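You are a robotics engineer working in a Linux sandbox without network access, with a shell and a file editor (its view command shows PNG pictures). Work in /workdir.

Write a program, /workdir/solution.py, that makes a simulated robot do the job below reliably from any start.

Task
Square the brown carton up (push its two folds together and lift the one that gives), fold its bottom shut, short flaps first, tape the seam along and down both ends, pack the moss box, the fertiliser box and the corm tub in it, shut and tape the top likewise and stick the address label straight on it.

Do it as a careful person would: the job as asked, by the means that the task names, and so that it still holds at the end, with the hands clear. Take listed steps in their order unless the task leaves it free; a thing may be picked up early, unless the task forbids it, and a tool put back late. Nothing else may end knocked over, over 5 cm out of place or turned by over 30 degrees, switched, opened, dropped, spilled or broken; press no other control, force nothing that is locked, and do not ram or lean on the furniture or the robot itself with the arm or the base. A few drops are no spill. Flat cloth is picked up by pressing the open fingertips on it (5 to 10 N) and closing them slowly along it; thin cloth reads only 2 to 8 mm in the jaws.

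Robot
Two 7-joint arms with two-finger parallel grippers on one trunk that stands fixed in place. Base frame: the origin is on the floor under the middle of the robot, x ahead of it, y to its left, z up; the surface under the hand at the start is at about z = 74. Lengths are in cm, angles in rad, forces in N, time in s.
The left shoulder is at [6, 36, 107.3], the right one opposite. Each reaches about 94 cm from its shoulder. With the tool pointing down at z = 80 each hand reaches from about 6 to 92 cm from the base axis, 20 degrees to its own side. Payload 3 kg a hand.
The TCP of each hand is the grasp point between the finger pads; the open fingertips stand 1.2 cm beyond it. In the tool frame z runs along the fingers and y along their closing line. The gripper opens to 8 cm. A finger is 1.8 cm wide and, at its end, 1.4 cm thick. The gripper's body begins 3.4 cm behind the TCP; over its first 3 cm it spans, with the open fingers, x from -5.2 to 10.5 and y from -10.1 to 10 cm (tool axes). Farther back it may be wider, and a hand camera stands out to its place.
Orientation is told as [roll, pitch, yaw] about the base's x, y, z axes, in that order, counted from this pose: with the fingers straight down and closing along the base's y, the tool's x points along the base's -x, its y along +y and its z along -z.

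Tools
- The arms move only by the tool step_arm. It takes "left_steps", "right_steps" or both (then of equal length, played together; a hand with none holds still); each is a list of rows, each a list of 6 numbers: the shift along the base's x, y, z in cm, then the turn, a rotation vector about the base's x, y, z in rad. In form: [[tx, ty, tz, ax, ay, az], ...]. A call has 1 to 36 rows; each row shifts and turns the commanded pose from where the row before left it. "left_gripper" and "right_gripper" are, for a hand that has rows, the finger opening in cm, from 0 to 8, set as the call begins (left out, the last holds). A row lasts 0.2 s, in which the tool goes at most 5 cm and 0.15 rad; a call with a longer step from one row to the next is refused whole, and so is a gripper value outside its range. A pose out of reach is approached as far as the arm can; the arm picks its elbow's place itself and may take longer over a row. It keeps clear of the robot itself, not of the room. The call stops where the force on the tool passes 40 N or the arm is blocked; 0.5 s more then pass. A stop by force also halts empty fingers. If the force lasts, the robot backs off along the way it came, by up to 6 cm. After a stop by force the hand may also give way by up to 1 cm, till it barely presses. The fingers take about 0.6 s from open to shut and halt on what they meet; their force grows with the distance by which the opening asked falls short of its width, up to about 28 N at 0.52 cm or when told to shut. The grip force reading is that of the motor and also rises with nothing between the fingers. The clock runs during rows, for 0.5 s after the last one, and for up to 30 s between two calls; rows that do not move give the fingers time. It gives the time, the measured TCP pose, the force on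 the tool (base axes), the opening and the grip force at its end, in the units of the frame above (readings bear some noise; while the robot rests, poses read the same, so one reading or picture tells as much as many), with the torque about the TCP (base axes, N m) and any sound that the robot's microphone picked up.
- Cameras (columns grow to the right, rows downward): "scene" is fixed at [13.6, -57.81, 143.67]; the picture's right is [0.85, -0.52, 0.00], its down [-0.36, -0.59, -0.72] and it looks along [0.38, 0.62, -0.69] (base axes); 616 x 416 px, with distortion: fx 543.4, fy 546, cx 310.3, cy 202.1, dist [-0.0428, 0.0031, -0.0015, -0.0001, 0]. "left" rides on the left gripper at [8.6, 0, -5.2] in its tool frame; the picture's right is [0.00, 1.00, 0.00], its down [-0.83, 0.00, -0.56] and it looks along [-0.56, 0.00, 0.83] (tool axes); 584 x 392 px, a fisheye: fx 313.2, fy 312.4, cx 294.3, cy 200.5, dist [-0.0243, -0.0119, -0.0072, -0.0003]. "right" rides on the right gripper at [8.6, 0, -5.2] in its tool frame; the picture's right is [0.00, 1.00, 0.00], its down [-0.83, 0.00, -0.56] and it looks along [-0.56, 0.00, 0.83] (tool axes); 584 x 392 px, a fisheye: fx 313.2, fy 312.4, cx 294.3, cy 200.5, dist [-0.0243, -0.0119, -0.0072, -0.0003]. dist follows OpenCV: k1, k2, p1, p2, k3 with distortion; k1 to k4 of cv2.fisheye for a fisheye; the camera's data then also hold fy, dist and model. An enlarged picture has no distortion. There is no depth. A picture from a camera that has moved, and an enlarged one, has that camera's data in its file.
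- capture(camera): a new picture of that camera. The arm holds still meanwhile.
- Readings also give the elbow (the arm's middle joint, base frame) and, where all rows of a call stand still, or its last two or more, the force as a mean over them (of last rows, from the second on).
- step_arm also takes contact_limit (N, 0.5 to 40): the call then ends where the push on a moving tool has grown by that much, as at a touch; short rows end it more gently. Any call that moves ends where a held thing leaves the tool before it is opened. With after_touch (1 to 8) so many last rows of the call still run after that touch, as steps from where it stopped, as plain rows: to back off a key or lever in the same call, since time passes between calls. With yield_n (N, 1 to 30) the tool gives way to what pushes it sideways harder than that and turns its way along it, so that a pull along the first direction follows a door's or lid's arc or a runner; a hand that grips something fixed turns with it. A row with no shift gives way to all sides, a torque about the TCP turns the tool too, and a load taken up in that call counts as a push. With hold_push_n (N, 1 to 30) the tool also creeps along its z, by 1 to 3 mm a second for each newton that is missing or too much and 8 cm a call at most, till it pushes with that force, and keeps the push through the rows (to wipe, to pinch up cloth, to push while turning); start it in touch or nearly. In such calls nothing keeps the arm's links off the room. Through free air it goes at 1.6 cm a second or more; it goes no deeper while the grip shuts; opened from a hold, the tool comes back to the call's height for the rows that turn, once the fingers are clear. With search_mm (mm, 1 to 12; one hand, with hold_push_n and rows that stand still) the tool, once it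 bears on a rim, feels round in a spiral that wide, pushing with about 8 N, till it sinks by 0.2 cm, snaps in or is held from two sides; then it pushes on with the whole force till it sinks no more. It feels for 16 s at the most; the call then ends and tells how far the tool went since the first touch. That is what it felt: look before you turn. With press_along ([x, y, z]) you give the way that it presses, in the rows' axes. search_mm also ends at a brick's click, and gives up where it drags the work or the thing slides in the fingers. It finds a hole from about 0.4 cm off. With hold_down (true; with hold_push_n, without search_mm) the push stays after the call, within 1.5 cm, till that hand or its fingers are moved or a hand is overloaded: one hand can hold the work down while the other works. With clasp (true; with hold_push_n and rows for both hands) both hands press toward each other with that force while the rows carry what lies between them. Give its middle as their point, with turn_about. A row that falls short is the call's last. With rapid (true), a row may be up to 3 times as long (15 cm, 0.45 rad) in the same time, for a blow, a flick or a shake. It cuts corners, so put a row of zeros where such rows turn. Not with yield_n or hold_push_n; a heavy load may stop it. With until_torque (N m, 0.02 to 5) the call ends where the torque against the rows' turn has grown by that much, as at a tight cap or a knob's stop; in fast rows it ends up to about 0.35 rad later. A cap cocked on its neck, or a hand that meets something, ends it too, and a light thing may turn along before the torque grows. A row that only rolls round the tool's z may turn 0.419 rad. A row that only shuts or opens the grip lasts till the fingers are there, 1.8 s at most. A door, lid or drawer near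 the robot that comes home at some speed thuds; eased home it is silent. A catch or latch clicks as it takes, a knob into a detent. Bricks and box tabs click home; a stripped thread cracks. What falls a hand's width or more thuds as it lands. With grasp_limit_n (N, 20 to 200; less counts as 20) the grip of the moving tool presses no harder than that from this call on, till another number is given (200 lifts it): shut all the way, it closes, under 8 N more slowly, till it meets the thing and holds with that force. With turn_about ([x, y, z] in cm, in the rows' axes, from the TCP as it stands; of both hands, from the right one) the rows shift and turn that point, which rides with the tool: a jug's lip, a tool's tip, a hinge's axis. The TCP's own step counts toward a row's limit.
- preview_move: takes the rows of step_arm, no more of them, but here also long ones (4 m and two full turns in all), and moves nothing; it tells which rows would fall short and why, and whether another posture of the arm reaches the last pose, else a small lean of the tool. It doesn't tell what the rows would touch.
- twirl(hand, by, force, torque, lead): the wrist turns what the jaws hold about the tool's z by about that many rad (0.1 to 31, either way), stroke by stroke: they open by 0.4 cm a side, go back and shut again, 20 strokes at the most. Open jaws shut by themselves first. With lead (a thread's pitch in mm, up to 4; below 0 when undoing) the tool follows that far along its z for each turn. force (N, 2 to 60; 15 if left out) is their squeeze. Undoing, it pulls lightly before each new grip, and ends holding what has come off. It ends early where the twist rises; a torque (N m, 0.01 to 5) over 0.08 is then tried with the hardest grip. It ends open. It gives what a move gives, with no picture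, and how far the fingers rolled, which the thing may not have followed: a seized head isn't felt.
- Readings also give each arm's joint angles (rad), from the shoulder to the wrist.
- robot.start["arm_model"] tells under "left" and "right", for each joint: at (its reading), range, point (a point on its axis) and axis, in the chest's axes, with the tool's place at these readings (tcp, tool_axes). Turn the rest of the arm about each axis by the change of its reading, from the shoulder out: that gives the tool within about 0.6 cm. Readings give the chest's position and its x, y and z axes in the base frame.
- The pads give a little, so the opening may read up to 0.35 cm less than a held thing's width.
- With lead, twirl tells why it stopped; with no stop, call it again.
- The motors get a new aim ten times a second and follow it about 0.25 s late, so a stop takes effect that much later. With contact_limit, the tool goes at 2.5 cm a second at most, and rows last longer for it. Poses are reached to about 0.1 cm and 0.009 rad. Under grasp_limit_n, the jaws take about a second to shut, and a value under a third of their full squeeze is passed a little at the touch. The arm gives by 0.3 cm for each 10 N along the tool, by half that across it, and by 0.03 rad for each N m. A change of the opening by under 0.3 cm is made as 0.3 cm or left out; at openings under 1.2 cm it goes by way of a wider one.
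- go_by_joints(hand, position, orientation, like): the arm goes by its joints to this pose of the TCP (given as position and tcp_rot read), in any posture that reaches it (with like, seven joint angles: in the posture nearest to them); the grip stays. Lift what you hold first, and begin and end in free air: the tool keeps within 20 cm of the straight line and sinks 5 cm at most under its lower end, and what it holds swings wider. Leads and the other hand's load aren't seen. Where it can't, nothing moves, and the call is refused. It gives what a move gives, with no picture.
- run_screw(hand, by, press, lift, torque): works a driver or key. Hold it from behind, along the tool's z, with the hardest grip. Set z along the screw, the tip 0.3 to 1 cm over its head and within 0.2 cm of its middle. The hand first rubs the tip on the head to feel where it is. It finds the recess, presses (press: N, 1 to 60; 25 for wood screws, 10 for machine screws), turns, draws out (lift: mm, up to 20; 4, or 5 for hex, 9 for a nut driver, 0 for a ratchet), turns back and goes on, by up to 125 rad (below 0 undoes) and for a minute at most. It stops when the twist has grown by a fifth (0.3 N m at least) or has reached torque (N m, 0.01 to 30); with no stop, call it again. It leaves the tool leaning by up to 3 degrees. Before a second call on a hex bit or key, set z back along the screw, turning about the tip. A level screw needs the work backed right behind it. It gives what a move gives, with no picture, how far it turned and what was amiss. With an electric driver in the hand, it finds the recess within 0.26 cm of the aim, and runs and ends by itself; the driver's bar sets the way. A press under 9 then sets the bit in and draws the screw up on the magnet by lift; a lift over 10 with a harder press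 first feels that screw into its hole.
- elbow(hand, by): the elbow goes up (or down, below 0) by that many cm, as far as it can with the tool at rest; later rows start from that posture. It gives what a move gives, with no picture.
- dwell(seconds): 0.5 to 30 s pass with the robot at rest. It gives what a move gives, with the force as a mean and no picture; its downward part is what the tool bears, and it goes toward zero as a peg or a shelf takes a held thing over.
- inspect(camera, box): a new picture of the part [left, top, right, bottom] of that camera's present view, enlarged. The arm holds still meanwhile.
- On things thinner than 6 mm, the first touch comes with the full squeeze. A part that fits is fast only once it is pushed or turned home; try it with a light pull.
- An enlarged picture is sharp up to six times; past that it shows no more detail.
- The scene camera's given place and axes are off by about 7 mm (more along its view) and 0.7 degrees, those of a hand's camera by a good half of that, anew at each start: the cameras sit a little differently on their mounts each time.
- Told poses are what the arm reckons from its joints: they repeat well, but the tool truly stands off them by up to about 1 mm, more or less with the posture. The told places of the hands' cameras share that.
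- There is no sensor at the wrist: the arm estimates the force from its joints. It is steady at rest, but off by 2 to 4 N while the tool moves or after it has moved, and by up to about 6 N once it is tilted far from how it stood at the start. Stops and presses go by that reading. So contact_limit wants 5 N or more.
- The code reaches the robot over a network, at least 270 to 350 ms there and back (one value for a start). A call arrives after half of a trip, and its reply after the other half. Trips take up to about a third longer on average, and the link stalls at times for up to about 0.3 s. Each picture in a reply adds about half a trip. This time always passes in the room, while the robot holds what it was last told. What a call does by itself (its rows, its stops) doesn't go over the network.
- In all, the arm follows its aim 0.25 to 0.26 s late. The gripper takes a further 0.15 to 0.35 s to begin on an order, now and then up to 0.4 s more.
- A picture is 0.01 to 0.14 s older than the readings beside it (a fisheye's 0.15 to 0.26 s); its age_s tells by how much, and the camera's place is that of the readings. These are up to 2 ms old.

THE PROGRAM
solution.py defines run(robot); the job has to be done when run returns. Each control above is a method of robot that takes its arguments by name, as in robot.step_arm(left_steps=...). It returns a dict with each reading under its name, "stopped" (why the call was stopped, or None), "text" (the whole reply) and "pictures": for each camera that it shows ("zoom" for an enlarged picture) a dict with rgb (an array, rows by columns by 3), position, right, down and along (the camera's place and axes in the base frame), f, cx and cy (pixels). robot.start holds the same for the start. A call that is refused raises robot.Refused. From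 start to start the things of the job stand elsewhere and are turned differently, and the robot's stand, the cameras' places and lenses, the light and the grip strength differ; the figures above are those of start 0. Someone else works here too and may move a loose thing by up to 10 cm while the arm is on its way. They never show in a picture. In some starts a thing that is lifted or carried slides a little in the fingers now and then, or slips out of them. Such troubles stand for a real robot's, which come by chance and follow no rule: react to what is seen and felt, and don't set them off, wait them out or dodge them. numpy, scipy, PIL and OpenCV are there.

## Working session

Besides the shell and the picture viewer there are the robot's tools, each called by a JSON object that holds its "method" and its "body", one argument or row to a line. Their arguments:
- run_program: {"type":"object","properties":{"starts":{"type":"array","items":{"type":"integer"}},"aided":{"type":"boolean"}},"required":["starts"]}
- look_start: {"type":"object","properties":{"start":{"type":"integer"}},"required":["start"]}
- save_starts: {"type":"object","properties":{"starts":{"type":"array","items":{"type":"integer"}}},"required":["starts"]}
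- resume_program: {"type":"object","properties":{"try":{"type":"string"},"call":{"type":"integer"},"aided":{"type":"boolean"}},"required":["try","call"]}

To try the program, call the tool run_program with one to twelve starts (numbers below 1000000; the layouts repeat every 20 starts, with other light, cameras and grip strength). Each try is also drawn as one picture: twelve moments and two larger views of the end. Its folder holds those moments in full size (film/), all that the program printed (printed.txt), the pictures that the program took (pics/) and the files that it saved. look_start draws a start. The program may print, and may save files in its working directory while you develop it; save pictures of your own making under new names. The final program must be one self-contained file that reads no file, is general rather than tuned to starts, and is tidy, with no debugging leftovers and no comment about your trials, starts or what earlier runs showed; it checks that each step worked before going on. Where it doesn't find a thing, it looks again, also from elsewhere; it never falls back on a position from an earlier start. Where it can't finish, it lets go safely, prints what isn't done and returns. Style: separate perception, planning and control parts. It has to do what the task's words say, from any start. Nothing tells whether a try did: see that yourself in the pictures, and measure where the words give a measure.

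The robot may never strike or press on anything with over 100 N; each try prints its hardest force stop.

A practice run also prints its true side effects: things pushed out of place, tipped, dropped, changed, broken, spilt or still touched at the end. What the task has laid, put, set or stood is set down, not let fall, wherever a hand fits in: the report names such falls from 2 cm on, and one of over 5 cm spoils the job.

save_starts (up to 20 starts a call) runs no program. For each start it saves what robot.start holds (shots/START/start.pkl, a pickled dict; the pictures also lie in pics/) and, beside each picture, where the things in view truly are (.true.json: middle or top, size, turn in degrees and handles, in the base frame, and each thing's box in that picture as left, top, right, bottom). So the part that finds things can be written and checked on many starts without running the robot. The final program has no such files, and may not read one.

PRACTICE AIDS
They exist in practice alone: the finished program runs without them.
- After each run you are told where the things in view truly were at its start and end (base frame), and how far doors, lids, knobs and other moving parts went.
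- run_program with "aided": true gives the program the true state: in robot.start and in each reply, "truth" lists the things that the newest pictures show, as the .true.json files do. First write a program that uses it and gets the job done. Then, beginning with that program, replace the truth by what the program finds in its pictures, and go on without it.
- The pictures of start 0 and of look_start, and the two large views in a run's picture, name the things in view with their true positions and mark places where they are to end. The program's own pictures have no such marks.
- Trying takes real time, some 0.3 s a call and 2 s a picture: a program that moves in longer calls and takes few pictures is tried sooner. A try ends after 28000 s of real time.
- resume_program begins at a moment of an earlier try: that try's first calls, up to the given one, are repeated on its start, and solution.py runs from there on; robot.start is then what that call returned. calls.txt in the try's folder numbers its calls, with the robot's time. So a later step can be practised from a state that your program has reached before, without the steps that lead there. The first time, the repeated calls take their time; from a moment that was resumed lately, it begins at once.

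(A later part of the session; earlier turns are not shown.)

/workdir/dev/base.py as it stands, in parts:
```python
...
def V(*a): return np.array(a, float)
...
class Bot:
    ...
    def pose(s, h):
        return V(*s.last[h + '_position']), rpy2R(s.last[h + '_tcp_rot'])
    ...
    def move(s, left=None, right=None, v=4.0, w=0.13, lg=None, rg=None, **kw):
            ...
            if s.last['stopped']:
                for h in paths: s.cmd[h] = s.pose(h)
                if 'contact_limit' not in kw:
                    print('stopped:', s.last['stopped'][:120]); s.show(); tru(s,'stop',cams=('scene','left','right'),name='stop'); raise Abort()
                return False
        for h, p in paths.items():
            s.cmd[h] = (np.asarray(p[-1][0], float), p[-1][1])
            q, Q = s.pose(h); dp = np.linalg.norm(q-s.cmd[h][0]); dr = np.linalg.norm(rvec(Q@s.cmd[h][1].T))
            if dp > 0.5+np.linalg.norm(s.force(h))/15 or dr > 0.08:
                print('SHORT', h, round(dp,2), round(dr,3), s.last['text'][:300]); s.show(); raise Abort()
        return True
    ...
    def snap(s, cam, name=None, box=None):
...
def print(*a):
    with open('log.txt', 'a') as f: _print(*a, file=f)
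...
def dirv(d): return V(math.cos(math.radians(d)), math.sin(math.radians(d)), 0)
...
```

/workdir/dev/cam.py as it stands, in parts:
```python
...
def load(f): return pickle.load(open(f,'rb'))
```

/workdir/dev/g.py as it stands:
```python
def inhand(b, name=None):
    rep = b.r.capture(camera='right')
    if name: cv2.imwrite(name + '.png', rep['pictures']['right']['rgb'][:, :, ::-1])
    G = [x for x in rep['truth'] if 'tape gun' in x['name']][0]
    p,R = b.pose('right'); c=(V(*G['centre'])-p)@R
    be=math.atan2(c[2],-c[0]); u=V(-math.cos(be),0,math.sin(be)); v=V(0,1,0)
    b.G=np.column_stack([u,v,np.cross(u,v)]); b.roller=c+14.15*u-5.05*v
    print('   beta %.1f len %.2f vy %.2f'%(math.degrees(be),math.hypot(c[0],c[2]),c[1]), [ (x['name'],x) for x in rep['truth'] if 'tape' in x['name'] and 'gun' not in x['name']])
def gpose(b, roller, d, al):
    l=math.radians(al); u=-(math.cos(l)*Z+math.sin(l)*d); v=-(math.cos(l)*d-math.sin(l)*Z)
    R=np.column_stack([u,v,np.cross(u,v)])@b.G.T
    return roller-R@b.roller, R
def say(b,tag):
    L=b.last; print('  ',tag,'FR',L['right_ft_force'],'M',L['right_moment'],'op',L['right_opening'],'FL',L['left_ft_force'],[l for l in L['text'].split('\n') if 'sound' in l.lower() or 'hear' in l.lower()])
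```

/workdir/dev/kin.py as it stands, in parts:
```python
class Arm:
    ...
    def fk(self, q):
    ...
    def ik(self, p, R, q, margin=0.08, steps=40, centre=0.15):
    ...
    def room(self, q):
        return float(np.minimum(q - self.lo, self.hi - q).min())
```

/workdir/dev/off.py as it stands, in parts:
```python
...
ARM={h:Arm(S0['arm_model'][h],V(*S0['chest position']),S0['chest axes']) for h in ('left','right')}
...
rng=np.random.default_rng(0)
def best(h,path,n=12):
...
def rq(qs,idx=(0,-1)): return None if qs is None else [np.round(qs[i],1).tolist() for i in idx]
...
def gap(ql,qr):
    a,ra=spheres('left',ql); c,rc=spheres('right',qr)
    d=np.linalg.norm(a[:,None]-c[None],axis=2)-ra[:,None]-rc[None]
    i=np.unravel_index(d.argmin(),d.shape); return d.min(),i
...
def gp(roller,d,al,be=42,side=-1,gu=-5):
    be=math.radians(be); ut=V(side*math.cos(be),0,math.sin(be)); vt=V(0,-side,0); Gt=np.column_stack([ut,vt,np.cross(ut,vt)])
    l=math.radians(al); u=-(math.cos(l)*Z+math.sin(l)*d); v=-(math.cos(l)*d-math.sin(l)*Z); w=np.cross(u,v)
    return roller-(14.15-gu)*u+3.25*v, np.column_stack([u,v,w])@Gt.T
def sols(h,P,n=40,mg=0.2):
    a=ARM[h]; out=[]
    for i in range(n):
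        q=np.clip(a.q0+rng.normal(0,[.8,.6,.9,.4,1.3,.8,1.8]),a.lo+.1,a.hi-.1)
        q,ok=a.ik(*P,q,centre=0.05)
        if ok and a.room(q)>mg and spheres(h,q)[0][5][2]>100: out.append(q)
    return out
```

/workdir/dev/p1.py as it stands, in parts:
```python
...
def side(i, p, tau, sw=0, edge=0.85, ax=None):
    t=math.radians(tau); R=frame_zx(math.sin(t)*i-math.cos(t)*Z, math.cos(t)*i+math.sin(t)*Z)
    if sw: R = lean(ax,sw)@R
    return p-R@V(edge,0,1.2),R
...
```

{"method": "resume_program", "body": {
  "try": "022_start16",
  "call": 110,
  "aided": true
}}

```text
start 16: the program ran to its end; ended at 282 s after 28 calls; force stops 0; side effects: carton back bottom is still touched; carton front bottom is still touched; cp gun is still touched; picture: runs/030_start16/film.png
truly, at the start (base frame, cm): brown carton middle [46.3, -8.7, 74.2], turned -107.0 degrees; moss box middle [50.7, 20.8, 76.0], turned -178.0 degrees; brown carton inside top [42.5, -7.5, 80.8], turned -107.0 degrees; fertiliser box middle [50.4, 8.2, 75.5], turned 41.0 degrees; corm tub middle [40.1, 19.6, 76.6], turned 119.0 degrees; address label middle [63.3, 18.0, 81.5], turned -85.0 degrees; brown carton back top flap middle [50.1, -23.4, 75.0], turned to 0.0 degrees (shut 90.0, open 0.0); brown carton right top flap middle [48.7, -26.6, 74.4], turned to -0.0 degrees (shut 90.0, open 0.0); brown carton back wall middle [42.6, -21.1, 75.0], turned to 178.0 degrees (shut 90.0, open 0.0); label feeder middle [67.2, 18.3, 77.7], turned -85.0 degrees; brown carton front top flap middle [53.9, -11.0, 74.2], turned to 0.0 degrees (shut 90.0, open 0.0); brown carton right wall middle [41.5, -24.5, 74.4], turned to 2.0 degrees (shut 90.0, open 0.0); brown carton left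 top flap middle [54.5, -7.5, 74.8], turned to 0.0 degrees (shut 90.0, open 0.0); green tape gun middle [51.8, -42.9, 76.9], turned 2.0 degrees; brown carton left wall middle [47.3, -5.3, 74.8], turned to 2.0 degrees (shut 90.0, open 0.0); brown carton back bottom flap middle [35.0, -18.8, 75.0], turned to 0.0 degrees (shut 90.0, open 0.0)
truly, at the end (base frame, cm): brown carton middle [45.0, -19.6, 85.1], turned -84.0 degrees; moss box middle [50.7, 20.8, 76.0], turned -178.0 degrees; brown carton inside top [51.7, -18.9, 89.1], turned -84.0 degrees; fertiliser box middle [56.1, 6.1, 75.5], turned 39.0 degrees; corm tub middle [40.1, 19.6, 76.6], turned 119.0 degrees; address label middle [63.3, 18.0, 81.5], turned -85.0 degrees; brown carton left bottom flap middle [50.9, -12.1, 89.3], turned to 90.0 degrees (shut 90.0, open 0.0); brown carton left wall middle [50.7, -8.8, 85.1], turned to 89.1 degrees (shut 90.0, open 0.0); brown carton front bottom flap middle [48.3, -19.2, 89.7], turned to 90.3 degrees (shut 90.0, open 0.0); brown carton back bottom flap middle [55.0, -18.7, 89.7], turned to 90.1 degrees (shut 90.0, open 0.0); brown carton back wall middle [58.3, -18.4, 85.1], turned to 90.9 degrees (shut 90.0, open 0.0); brown carton left top flap middle [50.7, -8.8, 77.6], turned to 0.0 degrees (shut 90.0, open 0.0); brown carton right bottom flap middle [52.4, -25.8, 89.3], turned to 90.0 degrees (shut 90.0, open 0.0); green tape gun middle [54.0, -42.2, 95.6], turned 94.0 degrees; brown carton front top flap middle [45.0, -19.6, 77.3], turned to 0.2 degrees (shut 90.0, open 0.0); brown carton back top flap middle [58.3, -18.4, 77.3], turned to 1.4 degrees (shut 90.0, open 0.0)
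truly, parts that move: brown carton back top flap turns from 90 (shut) to 0 (open) degrees: 0 at the start, 0 to 1.8 on the way, 1.4 at the end; brown carton right top flap turns from 90 (shut) to 0 (open) degrees: -0 at the start, -0 to -0 on the way, -0 at the end; brown carton back wall turns from 90 (shut) to 0 (open) degrees: 178 at the start, 90.9 to 178 on the way, 90.9 at the end; brown carton front top flap turns from 90 (shut) to 0 (open) degrees: 0 at the start, -0.1 to 0.2 on the way, 0.2 at the end; brown carton right wall turns from 90 (shut) to 0 (open) degrees: 2 at the start, 2 to 89.1 on the way, 89.1 at the end; brown carton left top flap turns from 90 (shut) to 0 (open) degrees: 0 at the start, 0 to 0 on the way, 0 at the end; brown carton left wall turns from 90 (shut) to 0 (open) degrees: 2 at the start, 2 to 89.1 on the way, 89.1 at the end; brown carton back bottom flap turns from 90 (shut) to 0 (open) degrees: 0 at the start, 0 to 90.1 on the way, 90.1 at the end
```

```bash
cd /workdir; ./lg; rm /tmp/a.png; ./pv 4 0.8 z1 z2 z3 r3 stop
```

```text
   held FR [0.1, -1.1, -3.8] M [0.03, 0.14, -0.07] op 2.19 FL [-1.0, 0.3, 10.9] []
   beta 73.9 len 13.20 vy 1.67 []
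   air FR [1.2, -1.1, -2.3] M [-0.09, 0.04, -0.01] op 2.19 FL [-0.9, -0.9, 10.1] []
   beta 74.6 len 13.21 vy 1.72 []
   z1.6 FR [1.5, -0.8, -4.3] M [-0.2, 0.17, 0.16] op 2.21 FL [-0.9, -0.9, 10.7] []
   z1.3 FR [1.5, -1.9, -3.7] M [-0.01, 0.16, -0.12] op 2.21 FL [-0.9, -0.9, 10.6] []
   z1.2 FR [1.3, -0.6, -2.3] M [-0.17, 0.15, -0.16] op 2.21 FL [-1.0, -0.9, 10.4] []
   z1.15 FR [1.9, 0.3, -3.0] M [-0.21, 0.2, 0.09] op 2.21 FL [-0.9, -0.9, 10.2] []
   z1.1 FR [-0.1, -1.0, -2.0] M [-0.22, 0.01, -0.08] op 2.21 FL [-0.9, -0.8, 10.0] []
   z1.05 FR [0.1, -1.6, -0.5] M [0.02, 0.09, -0.07] op 2.21 FL [-0.9, -0.8, 9.9] ['heard: rip']
   light FR [-0.2, -0.1, -3.3] M [-0.31, -0.03, 0.09] op 2.21 FL [-0.9, -0.9, 10.1] []
   lift FR [1.0, -1.7, -5.5] M [-0.05, 0.17, 0.02] op 2.21 FL [-0.9, -0.8, 9.8] []
   out FR [0.3, -0.6, -3.6] M [-0.19, 0.06, -0.03] op 2.21 FL [-0.8, -0.8, 9.8] []
   low FR [2.2, -0.1, -2.8] M [-0.72, 0.3, 0.07] op 2.21 FL [0.3, 0.1, 10.3] []
   wall FR [2.1, -0.4, -2.6] M [-0.97, -0.01, 0.18] op 2.21 FL [-0.5, -0.5, 10.9] []
 t=281.0 
    l [50.77, -10.13, 91.3] [-0.005, 0.84, 1.675] F [-0.5, -0.5, 10.9] op 5.03 0.2 q [0.9, 0.39, -0.15, 2.08, 1.66, 0.54, 1.0]
    r [55.27, -54.74, 99.89] [1.148, 0.114, 0.351] F [2.1, -0.4, -2.6] op 2.21 23.2 q [-0.45, 0.63, -0.2, 1.49, 0.65, 2.08, -0.96]
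```

View /tmp/a.png

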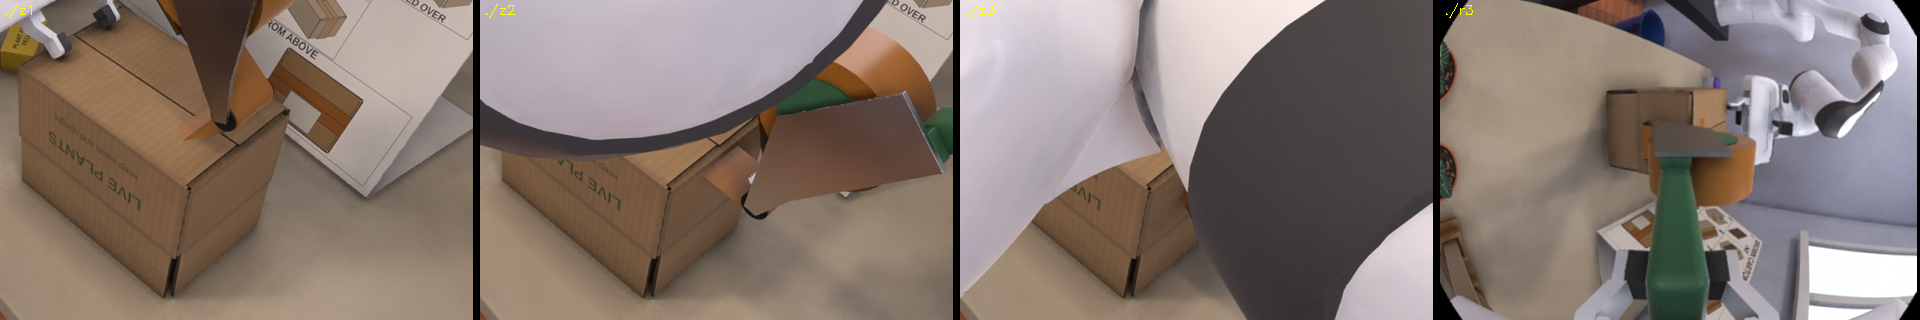

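```bash
cd /workdir
cat > dev/r2.py <<'E'
def run(robot):
    try: main(Bot(robot), robot)
    except Abort: pass
def main(b, robot):
    m=V(51.65,-18.95,85.1); e=dirv(-84); top=m+4.8*Z
    P=lambda s,z,al=31: gpose(b,top-s*e+z*Z,-e,al)
    L=lambda z,s=-8.5: side(e,top+s*e+z*Z,50,edge=-0.85)
    b.move(left=[L(1,-6),L(1),L(-0.4)],v=0.4)
    inhand(b)
    b.move(right=[P(-15,2),P(-13,-3)],v=2); say(b,'air')
    def defl():
        p,R=b.pose('right'); c=b.cmd['right']; d=p+R@b.roller-(c[0]+c[1]@b.roller); print('      arm defl %.2f %.2f'%(d@e,d[2]))
    defl()
    for pen in (0,0.4,0.7,1.0,1.3):
        b.move(right=[P(-11.58+pen,-3.2),P(-11.58+pen,-2.6)],v=0.3); say(b,'pen%g'%pen); defl(); inhand(b)
        if 'heard: rip' in b.last['text']: break
        b.move(right=[P(-11.58+pen,-3.2)],v=0.4); say(b,'   back')
        if 'heard: rip' in b.last['text']: break
    b.snap('scene','z1',[340,150,540,350])
    for z in (-2,-1,0):
        b.move(right=[P(-11.58+pen,z)],v=0.3); say(b,'up'); defl()
    b.move(right=[P(-13,2,15),P(-13,5,0)],v=0.6); say(b,'off')
    b.snap('scene','z2',[340,150,540,350])
E
./mk dev/base.py dev/p1.py dev/g.py dev/r2.py; sed -i 's/dp > 0.5+np.linalg.norm(s.force(h))\/15/dp > 1.2+np.linalg.norm(s.force(h))\/15/' dev/base.py solution.py
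```

```text
(no output)
```

{"method": "resume_program", "body": {
  "try": "026_start16",
  "call": 120,
  "aided": true
}}

```text
start 16: the program ran to its end; ended at 260 s after 13 calls; force stops 0; side effects: carton back bottom is still touched; carton front bottom is still touched; cp gun is still touched; picture: runs/031_start16/film.png
truly, at the start (base frame, cm): brown carton middle [46.3, -8.7, 74.2], turned -107.0 degrees; moss box middle [50.7, 20.8, 76.0], turned -178.0 degrees; brown carton inside top [42.5, -7.5, 80.8], turned -107.0 degrees; fertiliser box middle [50.4, 8.2, 75.5], turned 41.0 degrees; corm tub middle [40.1, 19.6, 76.6], turned 119.0 degrees; address label middle [63.3, 18.0, 81.5], turned -85.0 degrees; brown carton back top flap middle [50.1, -23.4, 75.0], turned to 0.0 degrees (shut 90.0, open 0.0); brown carton right top flap middle [48.7, -26.6, 74.4], turned to -0.0 degrees (shut 90.0, open 0.0); brown carton back wall middle [42.6, -21.1, 75.0], turned to 178.0 degrees (shut 90.0, open 0.0); label feeder middle [67.2, 18.3, 77.7], turned -85.0 degrees; brown carton front top flap middle [53.9, -11.0, 74.2], turned to 0.0 degrees (shut 90.0, open 0.0); brown carton right wall middle [41.5, -24.5, 74.4], turned to 2.0 degrees (shut 90.0, open 0.0); brown carton left top flap middle [54.5, -7.5, 74.8], turned to 0.0 degrees (shut 90.0, open 0.0); green tape gun middle [51.8, -42.9, 76.9], turned 2.0 degrees; brown carton left wall middle [47.3, -5.3, 74.8], turned to 2.0 degrees (shut 90.0, open 0.0); brown carton back bottom flap middle [35.0, -18.8, 75.0], turned to 0.0 degrees (shut 90.0, open 0.0)
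truly, at the end (base frame, cm): brown carton middle [45.0, -19.6, 85.1], turned -84.0 degrees; moss box middle [50.7, 20.8, 76.0], turned -178.0 degrees; brown carton inside top [51.6, -18.9, 89.1], turned -84.0 degrees; fertiliser box middle [56.1, 6.1, 75.5], turned 39.0 degrees; corm tub middle [40.1, 19.6, 76.6], turned 119.0 degrees; brown carton left bottom flap middle [50.9, -12.1, 89.3], turned to 90.0 degrees (shut 90.0, open 0.0); brown carton left wall middle [50.6, -8.8, 85.1], turned to 89.1 degrees (shut 90.0, open 0.0); brown carton front bottom flap middle [48.3, -19.2, 89.7], turned to 90.4 degrees (shut 90.0, open 0.0); brown carton back bottom flap middle [55.0, -18.7, 89.7], turned to 90.4 degrees (shut 90.0, open 0.0); brown carton back wall middle [58.3, -18.4, 85.1], turned to 90.9 degrees (shut 90.0, open 0.0); green tape gun middle [52.7, -28.1, 101.6], turned -86.0 degrees; brown carton right bottom flap middle [52.4, -25.8, 89.3], turned to 90.0 degrees (shut 90.0, open 0.0); brown carton front top flap middle [45.0, -19.6, 77.3], turned to 0.5 degrees (shut 90.0, open 0.0); brown carton right wall middle [52.7, -29.1, 85.1], turned to 89.1 degrees (shut 90.0, open 0.0); brown carton right top flap middle [52.7, -29.1, 77.7], turned to -0.0 degrees (shut 90.0, open 0.0); carton leaflet middle [80.7, -12.3, 87.3], turned -92.0 degrees
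truly, parts that move: brown carton back top flap turns from 90 (shut) to 0 (open) degrees: 0 at the start, 0 to 0 on the way, 0 at the end; brown carton right top flap turns from 90 (shut) to 0 (open) degrees: -0 at the start, -0 to -0 on the way, -0 at the end; brown carton back wall turns from 90 (shut) to 0 (open) degrees: 178 at the start, 90.9 to 178 on the way, 90.9 at the end; brown carton front top flap turns from 90 (shut) to 0 (open) degrees: 0 at the start, 0 to 0.5 on the way, 0.5 at the end; brown carton right wall turns from 90 (shut) to 0 (open) degrees: 2 at the start, 2 to 89.1 on the way, 89.1 at the end; brown carton left top flap turns from 90 (shut) to 0 (open) degrees: 0 at the start, 0 to 0 on the way, 0 at the end; brown carton left wall turns from 90 (shut) to 0 (open) degrees: 2 at the start, 2 to 89.1 on the way, 89.1 at the end; brown carton back bottom flap turns from 90 (shut) to 0 (open) degrees: 0 at the start, 0 to 90.4 on the way, 90.4 at the end
```

```bash
cd /workdir; ./lg; rm /tmp/a.png; ./pv 4 0.9 z1 z2 stop
```

```text
   beta 74.4 len 13.21 vy 1.74 []
   air FR [0.8, -0.6, -4.3] M [0.53, -0.06, -0.03] op 2.21 FL [0.0, 0.7, 16.6] []
      arm defl -0.18 -0.09
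   pen0 FR [1.5, -0.1, -4.8] M [0.47, -0.03, -0.11] op 2.21 FL [0.0, 0.7, 16.8] []
      arm defl 0.62 0.16
   beta 74.5 len 13.19 vy 1.73 []
      back FR [1.0, -0.2, -4.2] M [0.4, -0.03, -0.28] op 2.21 FL [0.0, 0.8, 16.4] []
   pen0.4 FR [0.0, -0.3, -5.7] M [0.42, -0.08, -0.02] op 2.21 FL [0.0, 0.7, 16.4] []
      arm defl 0.96 0.12
   beta 74.4 len 13.24 vy 1.73 []
      back FR [1.0, -1.2, -5.2] M [0.38, -0.09, 0.1] op 2.21 FL [0.0, 0.8, 16.6] []
   pen0.7 FR [1.0, -1.3, -5.1] M [0.34, -0.08, 0.1] op 2.21 FL [0.0, 0.8, 16.5] []
      arm defl 1.31 -0.40
   beta 74.9 len 13.27 vy 1.73 []
      back FR [0.9, -1.3, -5.0] M [0.35, -0.07, 0.09] op 2.21 FL [0.1, 0.8, 16.5] []
SHORT right 1.63 0.01 t: 259.7
left_position: [50.7, -10.13, 91.27]
left_tcp_rot: [-0.002, 0.876, 1.679]
left_ft_force: [0.1, 0.8, 16.5]
left_moment: [-0.22, 0.18, 0.12]
left_opening: 5.03
left_grip_force: 0.1
left_joint angles: [0.88, 0.393, -0.131, 2.08, 1.712, 0.564, 0.944]
left_elbow: [19.4, 21.61, 133.41]
right_posi
 t=259.7 
    l [50.7, -10.13, 91.27] [-0.002, 0.876, 1.679] F [0.1, 0.8, 16.5] op 5.03 0.1 q [0.88, 0.39, -0.13, 2.08, 1.71, 0.56, 0.94]
    r [51.7, -19.82, 112.06] [0.56, 0.232, -2.892] F [0.9, -1.3, -5.1] op 2.21 22.8 q [0.45, -0.25, 0.08, 2.28, -0.65, 1.15, -2.51]Traceback (most recent call last):
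  File "/workdir/dev/tile.py", line 14, in <module>
    cv2.imwrite(out,np.vstack([np.hstack(T[i:i+cols]) for i in range(0,len(T),cols)]))
                    ~~~~~~~~~^^^^^^^^^^^^^^^^^^^^^^^^^^^^^^^^^^^^^^^^^^^^^^^^^^^^^^^^
    return _nx.concatenate(arrs, 0, dtype=dtype, casting=casting)
           ~~~~~~~~~~~~~~~^^^^^^^^^^^^^^^^^^^^^^^^^^^^^^^^^^^^^^^
ValueError: need at least one array to concatenate
```

View /tmp/a.png

```text
The path /tmp/a.png does not exist. Please provide a valid path.
```

```bash
cd /workdir
python3 - <<'E'
import json,glob,numpy as np
for s in range(20):
    T={}
    for f in glob.glob(f'shots/{s}/pics/*.true.json'):
        for x in json.load(open(f))['things']: T[x['name']]=x
    o='%2d '%s
    for n,k in (('brown carton','C'),('green tape gun','G'),('carton leaflet','Lf'),('label feeder','Fd'),('moss box','M'),('fertiliser box','F'),('corm tub','T')):
        x=T.get(n); o+=k+('(%.0f,%.0f,%.0f) '%(x['centre'][0],x['centre'][1],x['yaw']) if x else '? ')
    o+=' '.join('%s(%.0f,%.0f,%.0f)'%(n,*x['centre']) for n,x in T.items() if not any(k in n for k in ('carton','gun','label','moss','fert','corm')) and 'centre' in x)
    print(o)
E
python3 - <<'E'
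exec(open('/workdir/dev/off.py').read())
print(gap(V(0.88,0.39,-0.13,2.08,1.71,0.56,0.94),V(0.45,-0.25,0.08,2.28,-0.65,1.15,-2.51)))
a=ARM['right']; print(np.round(a.q0,3)); print(np.round(a.point,2)); print(np.round(a.axis,3)); print(a.tcp)
E
```

```text
 0 C(45,-3,-95) G? Lf? Fd? M(39,23,105) F(37,15,-27) T(48,15,159) 
 1 C(61,-18,-107) G(60,-53,-8) Lf? Fd(74,8,-92) M(57,-1,-88) F(59,10,144) T(47,-5,-18) 
 2 C(36,-9,-55) G(45,-43,-15) Lf? Fd(54,16,-100) M(34,20,119) F(40,9,-134) T(30,9,-113) 
 3 C(64,-15,-110) G(60,-46,7) Lf? Fd(71,5,-93) M(45,11,62) F(57,11,-34) T(52,2,150) 
 4 C(47,-17,-93) G? Lf? Fd(59,8,-92) M(42,11,-105) F(43,2,-102) T(34,-1,114) 
 5 C(44,-6,-106) G(50,-36,3) Lf(80,-16,-94) Fd(61,17,-90) M(48,16,-98) F(37,20,-136) T(35,11,-95) 
 6 C(42,-10,-106) G(49,-45,5) Lf(82,-12,-100) Fd(60,8,-100) M(34,8,59) F(36,18,103) T(48,6,-69) 
 7 C(55,-8,-73) G(65,-41,-14) Lf? Fd(72,14,-92) M(51,21,-87) F(62,10,-97) T(54,10,101) 
 8 C(38,-2,-97) G(49,-38,-14) Lf(80,-3,-93) Fd(61,24,-94) M(42,27,51) F(47,14,150) T(35,16,-114) 
 9 C(52,-22,-58) G? Lf? Fd(71,2,-83) M(47,4,81) F(58,-2,92) T(44,-5,-100) 
10 C(49,-2,-106) G(57,-37,6) Lf(87,-9,-89) Fd(74,23,-79) M(50,25,-130) F(63,22,89) T(54,15,19) square post(67,-54,83)
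11 C(52,-9,-88) G(60,-47,-1) Lf? Fd(70,12,-83) M(44,17,12) F(56,12,-96) T(45,6,-26) 
12 C(52,-12,-95) G(57,-43,-2) Lf? Fd(70,11,-88) M(56,16,-64) F(53,4,119) T(44,13,51) 
13 C(63,-15,-114) G? Lf? Fd(72,8,-84) M(46,12,103) F(55,6,86) T(47,-5,-19) 
14 C(38,-24,-55) G(44,-54,14) Lf? Fd(55,-2,-90) M(32,5,-91) F(44,6,71) T(32,-3,-58) 
15 C(47,-16,-91) G(45,-49,21) Lf(77,-17,-93) Fd(54,8,-89) M(41,11,112) F(40,2,29) T(30,3,123) 
16 C(46,-9,-107) G(52,-43,2) Lf? Fd(67,18,-85) M(51,21,-178) F(50,8,41) T(40,20,119) 
17 C(46,-1,-43) G(51,-36,-1) Lf(85,-2,-88) Fd(58,19,-90) M(36,26,-84) F(47,24,87) T(37,16,102) 
18 C(37,-14,-75) G? Lf(77,-25,-81) Fd(58,8,-92) M(32,9,-79) F(37,1,-7) T(46,3,83) 
19 C(54,-13,-89) G(54,-43,17) Lf? Fd(66,8,-101) M(45,6,-68) F(55,6,-96) T(38,-10,-108) 
(np.float64(5.079335225913445), (np.int64(12), np.int64(17)))
[ 0.268 -0.23   0.128  2.33   0.035  1.041  0.376]
[[  6.02 -35.98 107.3 ]
 [  6.02 -35.98 107.3 ]
 [ -0.9  -37.88 138.07]
 [  6.49 -34.76 139.93]
 [ 41.07 -20.8  127.59]
 [ 41.07 -20.8  127.59]
 [ 49.25 -17.57 116.88]]
[[ 0.     0.     1.   ]
 [-0.265  0.964  0.   ]
 [-0.219 -0.06   0.974]
 [-0.383  0.923 -0.029]
 [ 0.802  0.317 -0.507]
 [-0.367  0.93   0.001]
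 [-0.001  0.001 -1.   ]]
[ 49.22704  -17.560316 106.88    ]
```

```bash
cd /workdir; cat > dev/body.py <<'E'
exec(open('/workdir/dev/off.py').read())
def seg(a,b,r,n): return [(a+(b-a)*k,r) for k in np.linspace(0,1,n)]
def body(h,q):
    p,R,P,A=ARM[h].fk(q)
    S,P3,E,W,J7=P[0],P[2],P[3],P[4],P[6]
    W=P[4]; J7=W+np.cross(A[5],A[6])*0
    z=R[:,2]; J7=p-20.7*z
    F0=W-38.4*A[4]
    o=seg(S,P3,6,6)+seg(E-5*A[3],E+5*A[3],6,3)+seg(F0,F0+16*A[4],5.8,4)
    o+=seg(W-20*A[4]+4*A[5],W+8.5*A[5],3.8,6)+seg(W,W+6*A[5],5.3,2)
    o+=seg(W,J7,5.2,3)+seg(J7-1*z,J7+7*z,4.8,3)
    o+=seg(p-7*z-7*R[:,1],p-7*z+7*R[:,1],3.4,7)+[(p+R@V(9.3,0,-6.3),2),(p+R@V(5.5,0,-7.5),1),(p+R@V(-3.5,0,-7.4),2.6),(p-1*z,2.2)]
    return np.array([x[0] for x in o]),np.array([x[1] for x in o])
def gunbody(roller,d,al):
    l=math.radians(al); u=-(math.cos(l)*Z+math.sin(l)*d); v=-(math.cos(l)*d-math.sin(l)*Z); w=np.cross(u,v)
    c=roller-14.15*u+5.05*v; G=lambda a,b,cc=0: c+a*u+b*v+cc*w
    o=seg(G(-14,-1.8),G(-3,-1.8),1.6,6)+seg(G(14.15,-5.05,-1.7),G(14.15,-5.05,1.7),1.3,3)+seg(G(-2,-2,-1.5),G(12,-3.5,-1.5),1.6,7)
    o+=[(G(3.2+3*math.cos(t),0.75+3*math.sin(t)),3.2) for t in np.arange(8)*math.pi/4]
    return np.array([x[0] for x in o]),np.array([x[1] for x in o])
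def dist(a,b): return (np.linalg.norm(a[0][:,None]-b[0][None],axis=2)-a[1][:,None]-b[1][None]).min()
def paths(h,path,n=14):
    a=ARM[h]; out=[]
    for i in range(n):
        q=a.q0 if i==0 else np.clip(a.q0+rng.normal(0,[.8,.5,.9,.4,1.3,.8,1.8]),a.lo+.1,a.hi-.1)
        qs=[]
        for p,R in path:
            q,ok=a.ik(p,R,q)
            if not ok or (qs and np.abs(q-qs[-1]).max()>0.9) or a.fk(q)[2][3][2]<98: break
            qs.append(q)
        else: out.append((min(a.room(q) for q in qs),qs))
    return sorted(out,key=lambda x:-x[0])
E
cat > /tmp/t.py <<'E'
exec(open('/workdir/dev/body.py').read())
print('blocked gap',dist(body('left',V(0.88,0.39,-0.13,2.08,1.71,0.56,0.94)),body('right',V(0.45,-0.25,0.08,2.28,-0.65,1.15,-2.51))))
print('free gap',dist(body('left',V(0.94,0.44,-0.15,2.0,1.56,0.49,1.14)),body('right',V(0.45,-0.33,-0.04,2.34,-0.5,1.01,-2.63))))
print('free gap',dist(body('left',V(0.44,0.76,0.55,1.65,-1.82,0.43,-1.43)),body('right',V(0.27,0.12,0.35,1.73,0.1,1.52,0.5))))
st=[(-11.6,-3,30),(-11.6,0,25),(-9,1.2,10),(-3,1.2,0),(4,1.2,10),(10,1.2,30),(11.6,0,50),(11.6,-2,65),(11.6,-4.5,70),(11.6,-4.5,45)]
from multiprocessing import Pool
def f(a):
    psi,be,gu,sd,M=a; d=dirv(psi); o=[]
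    for zt in (89.9,83.8):
        top=V(*M,zt); r=paths('right',[gp(top+s*d+z*Z,d,al,be=be,side=sd,gu=gu) for s,z,al in st],n=8)
        o.append(r[0] if r else (-1,None))
    return a,o
jobs=[(psi,be,gu,sd,M) for psi in (90,110,70,-90,-115,-135) for be,gu,sd in ((21,-5,-1),(27,-5,1),(42,-9.3,-1),(42,-9.3,1)) for M in ((50,-16),)]
with Pool(8) as p:
    for a,o in p.map(f,jobs): print(a,[round(x[0],2) for x in o],rq(o[1][1],(0,8)))
E
nproc; time python3 /tmp/t.py
```

```text
2
blocked gap 6.3793352259134455
free gap 7.980587678705303
free gap 2.1579527210763323
(90, 21, -5, -1, (50, -16)) [0.3, 0.18] [[-1.5, 0.6, 2.0, 2.8, -2.3, 1.2, -1.4], [-1.2, -1.1, 2.1, 1.9, -0.9, 0.8, -2.1]]
(90, 27, -5, 1, (50, -16)) [0.25, -1] None
(90, 42, -9.3, -1, (50, -16)) [0.38, 0.33] [[1.5, -0.4, -0.9, 2.6, -1.6, 1.0, -1.7], [1.6, 1.0, -0.6, 1.4, -0.8, 1.4, -2.3]]
(90, 42, -9.3, 1, (50, -16)) [0.36, 0.29] [[0.1, -0.3, 0.4, 2.6, -1.4, 0.6, 1.4], [0.8, 1.0, 0.6, 1.3, -1.6, 1.9, 1.1]]
(110, 21, -5, -1, (50, -16)) [0.28, 0.11] [[-1.6, 0.7, 1.8, 2.8, -2.8, 0.9, -1.4], [0.5, 0.7, 0.8, 2.3, -2.1, 1.7, -1.8]]
(110, 27, -5, 1, (50, -16)) [0.3, -1] None
(110, 42, -9.3, -1, (50, -16)) [0.37, 0.33] [[0.1, -0.3, 0.2, 2.6, -1.9, 0.3, -1.6], [0.6, 0.8, 0.8, 1.9, -1.7, 1.9, -1.9]]
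(110, 42, -9.3, 1, (50, -16)) [0.39, 0.19] [[-0.8, -0.7, 1.3, 2.8, -0.2, -0.3, 0.3], [-0.9, -1.1, 2.0, 2.0, -0.5, 0.8, 0.8]]
(70, 21, -5, -1, (50, -16)) [0.23, 0.23] [[-0.7, -0.6, 1.3, 2.7, -1.4, 0.6, -1.2], [-1.5, -1.3, 2.2, 1.4, -0.5, 1.1, -2.3]]
(70, 27, -5, 1, (50, -16)) [0.19, 0.18] [[-0.8, -1.3, 1.7, 2.8, 0.5, 0.2, 0.5], [-1.5, -1.4, 2.1, 1.3, -0.4, 1.2, 0.7]]
(70, 42, -9.3, -1, (50, -16)) [-1, -1] None
(70, 42, -9.3, 1, (50, -16)) [-1, -1] None
(-90, 21, -5, -1, (50, -16)) [0.75, 0.81] [[0.3, 0.7, 0.0, 1.5, 0.5, 2.1, -0.1], [-0.3, 0.9, 0.0, 1.4, 0.1, 2.3, -1.1]]
(-90, 27, -5, 1, (50, -16)) [0.18, 0.19] [[0.1, 0.6, 0.2, 1.6, 0.5, 2.0, -3.2], [-1.1, 1.5, 1.3, 1.4, -0.4, 2.3, -3.4]]
(-90, 42, -9.3, -1, (50, -16)) [0.93, 0.93] [[0.1, 0.3, 0.2, 1.8, 0.5, 1.8, -0.1], [-0.4, 0.8, -0.0, 1.5, 0.3, 2.1, -1.1]]
(-90, 42, -9.3, 1, (50, -16)) [0.25, 0.21] [[2.3, -0.9, -1.8, 1.8, -0.0, 1.6, -2.7], [1.8, -1.5, -1.8, 1.5, -0.4, 2.2, -3.3]]
(-115, 21, -5, -1, (50, -16)) [0.92, 0.91] [[0.2, 0.5, -0.0, 1.7, 0.8, 1.9, 0.1], [-0.2, 0.6, -0.2, 2.1, 0.4, 2.0, -1.2]]
(-115, 27, -5, 1, (50, -16)) [0.33, 0.28] [[2.3, -1.1, -1.8, 1.9, -0.0, 1.4, -2.4], [1.4, -1.4, -1.9, 2.2, -0.3, 1.8, -3.2]]
(-115, 42, -9.3, -1, (50, -16)) [0.73, 0.69] [[0.3, 0.2, -0.1, 2.0, 0.8, 1.6, 0.1], [-0.2, 0.4, -0.5, 2.2, 0.6, 1.9, -1.2]]
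(-115, 42, -9.3, 1, (50, -16)) [0.34, 0.3] [[0.8, 0.3, -0.7, 2.0, 0.9, 1.7, -3.1], [1.1, -1.4, -1.8, 2.3, -0.3, 1.7, -3.2]]
(-135, 21, -5, -1, (50, -16)) [0.45, 0.46] [[0.2, 0.4, -0.1, 2.0, 1.0, 1.7, 0.1], [-0.1, 0.3, -0.4, 2.5, 0.7, 1.8, -1.2]]
(-135, 27, -5, 1, (50, -16)) [0.32, 0.34] [[0.8, 0.5, -0.8, 2.0, 1.2, 1.8, -3.1], [0.9, -1.4, -2.0, 2.6, -0.4, 1.4, -3.2]]
(-135, 42, -9.3, -1, (50, -16)) [0.25, 0.22] [[0.2, 0.1, -0.1, 2.2, 1.0, 1.3, 0.2], [-0.0, 0.1, -0.8, 2.8, 0.7, 1.6, -1.2]]
(-135, 42, -9.3, 1, (50, -16)) [0.18, 0.18] [[1.9, -1.3, -1.5, 2.3, -0.5, 1.0, -1.9], [0.5, -1.4, -1.9, 2.8, -0.5, 1.4, -3.1]]
real	0m2.148s
user	0m3.756s
sys	0m0.100s
```

```bash
cd /workdir; cat > /tmp/t.py <<'E'
exec(open('/workdir/dev/body.py').read())
st=[(-11.6,-3,30),(-11.6,0,20),(-10,1.2,5),(-7,1.2,0)]
from multiprocessing import Pool
def f(a):
    psi,be,gu,M,zt=a; d=dirv(psi); top=V(*M,zt); out=[]
    r=paths('right',[gp(top+s*d+z*Z,d,al,be=be,side=-1,gu=gu) for s,z,al in st],n=1)
    if not r: return a,[]
    RB=[body('right',q) for q in r[0][1]]; GB=[gunbody(top+s*d+z*Z,d,al) for s,z,al in st]
    for az in (-35,-20,0,20,35):
      for tau in (48,):
        P=side(dirv(psi+90+az),top+7.5*d,tau,edge=-0.85); best=None
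        for q in sols('left',P,n=24,mg=0.25):
            L=body('left',q); g=min(dist(L,x) for x in RB); gg=min(dist(L,x) for x in GB)
            sc=min(g-4,gg+1)
            if best is None or sc>best[0]: best=(sc,g,gg,q)
        out.append('   az%d tau%d '%(az,tau)+('arm %.1f gun %.1f q %s'%(best[1],best[2],np.round(best[3],1).tolist()) if best else '-'))
    return a,out
jobs=[(psi,be,gu,M,89.9) for psi in (-90,-110,-130) for be,gu in ((21,-5),(42,-9.3)) for M in ((48,-16),)]
with Pool(2) as p:
    for a,o in p.map(f,jobs): print(a); print('\n'.join(o))
E
time python3 /tmp/t.py
```

```text
(-90, 21, -5, (48, -16), 89.9)
   az-35 tau48 arm 2.7 gun -0.3 q [1.6, 0.8, -0.6, 2.0, 0.4, -0.2, -2.9]
   az-20 tau48 arm 2.4 gun 0.4 q [0.3, 0.7, 0.8, 1.8, -1.8, 0.8, -1.2]
   az0 tau48 arm 2.0 gun 3.0 q [0.3, 1.0, 1.1, 1.7, -1.8, 1.3, -1.1]
   az20 tau48 arm 1.8 gun 6.2 q [-1.4, -0.9, 2.3, 1.5, -0.3, 0.8, -1.4]
   az35 tau48 arm 1.7 gun 7.1 q [1.3, 0.9, -0.3, 1.3, -0.7, 1.3, -1.1]
(-90, 42, -9.3, (48, -16), 89.9)
   az-35 tau48 arm 3.1 gun 0.8 q [1.4, 0.8, -0.3, 1.5, 2.1, -0.3, 1.6]
   az-20 tau48 arm 2.9 gun -1.6 q [-1.3, -0.9, 2.2, 1.9, 0.1, 0.0, -2.3]
   az0 tau48 arm 2.8 gun 2.8 q [-1.3, -0.9, 2.2, 1.8, -0.3, 0.4, -1.6]
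   az20 tau48 arm 2.7 gun 5.5 q [1.2, 0.7, -0.1, 1.5, -0.9, 1.1, -1.1]
   az35 tau48 arm 2.8 gun 7.1 q [1.3, 0.9, -0.3, 1.3, -0.7, 1.3, -1.1]
(-110, 21, -5, (48, -16), 89.9)
   az-35 tau48 arm 2.7 gun 0.8 q [-1.1, -1.0, 2.0, 1.9, 2.1, 0.5, 1.8]
   az-20 tau48 arm 2.4 gun 1.7 q [-1.6, -0.7, 2.6, 2.1, 0.2, -0.3, -2.8]
   az0 tau48 arm 2.0 gun 3.1 q [0.9, 0.5, 0.1, 1.9, -1.6, 0.5, -1.2]
   az20 tau48 arm 1.8 gun 5.3 q [-1.3, -0.8, 2.2, 1.8, -0.4, 0.4, -1.5]
   az35 tau48 arm 1.8 gun 7.0 q [1.0, 0.7, 0.2, 1.6, -1.2, 1.1, -1.0]
(-110, 42, -9.3, (48, -16), 89.9)
   az-35 tau48 arm 3.1 gun 0.8 q [1.3, 0.6, -0.2, 1.7, 2.4, -0.0, 1.0]
   az-20 tau48 arm 2.9 gun 1.7 q [-1.6, -0.7, 2.6, 2.1, 0.2, -0.3, -2.8]
   az0 tau48 arm 2.8 gun -0.2 q [-1.3, -0.8, 2.2, 2.0, -0.4, 0.0, -1.8]
   az20 tau48 arm 2.8 gun 5.4 q [0.5, 0.7, 0.7, 1.7, -1.6, 1.1, -1.1]
   az35 tau48 arm 2.8 gun 6.9 q [0.4, 0.9, 1.0, 1.6, -1.6, 1.5, -1.0]
(-130, 21, -5, (48, -16), 89.9)
   az-35 tau48 arm 2.7 gun 0.8 q [0.4, 0.6, 0.6, 2.1, -0.4, -0.3, -3.4]
   az-20 tau48 arm 2.4 gun 1.7 q [-1.0, -1.0, 2.0, 2.0, 2.2, 0.6, 1.7]
   az0 tau48 arm 2.0 gun 4.1 q [-1.3, -0.8, 2.4, 1.8, 2.1, -0.1, 1.7]
   az20 tau48 arm 1.8 gun 5.7 q [0.2, 0.8, 1.0, 2.0, -1.9, 1.0, -1.2]
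   az35 tau48 arm 1.7 gun 7.6 q [-0.9, -1.5, 1.8, 1.9, 1.1, 0.6, -2.6]
(-130, 42, -9.3, (48, -16), 89.9)
   az-35 tau48 arm 3.1 gun 0.8 q [0.4, 0.6, 0.6, 2.1, -0.4, -0.3, -3.4]
   az-20 tau48 arm 2.9 gun 1.7 q [-1.2, -0.8, 2.2, 1.9, 2.2, 0.4, 1.5]
   az0 tau48 arm 2.8 gun 0.3 q [-1.4, -0.7, 2.3, 2.1, -0.3, -0.3, -2.3]
   az20 tau48 arm 2.7 gun 5.5 q [0.6, 0.5, 0.5, 1.9, -1.7, 0.7, -1.1]
   az35 tau48 arm 2.8 gun 5.4 q [2.1, 1.1, -1.1, 2.0, 0.4, 0.3, -2.1]
real	0m1.682s
user	0m3.094s
sys	0m0.064s
```

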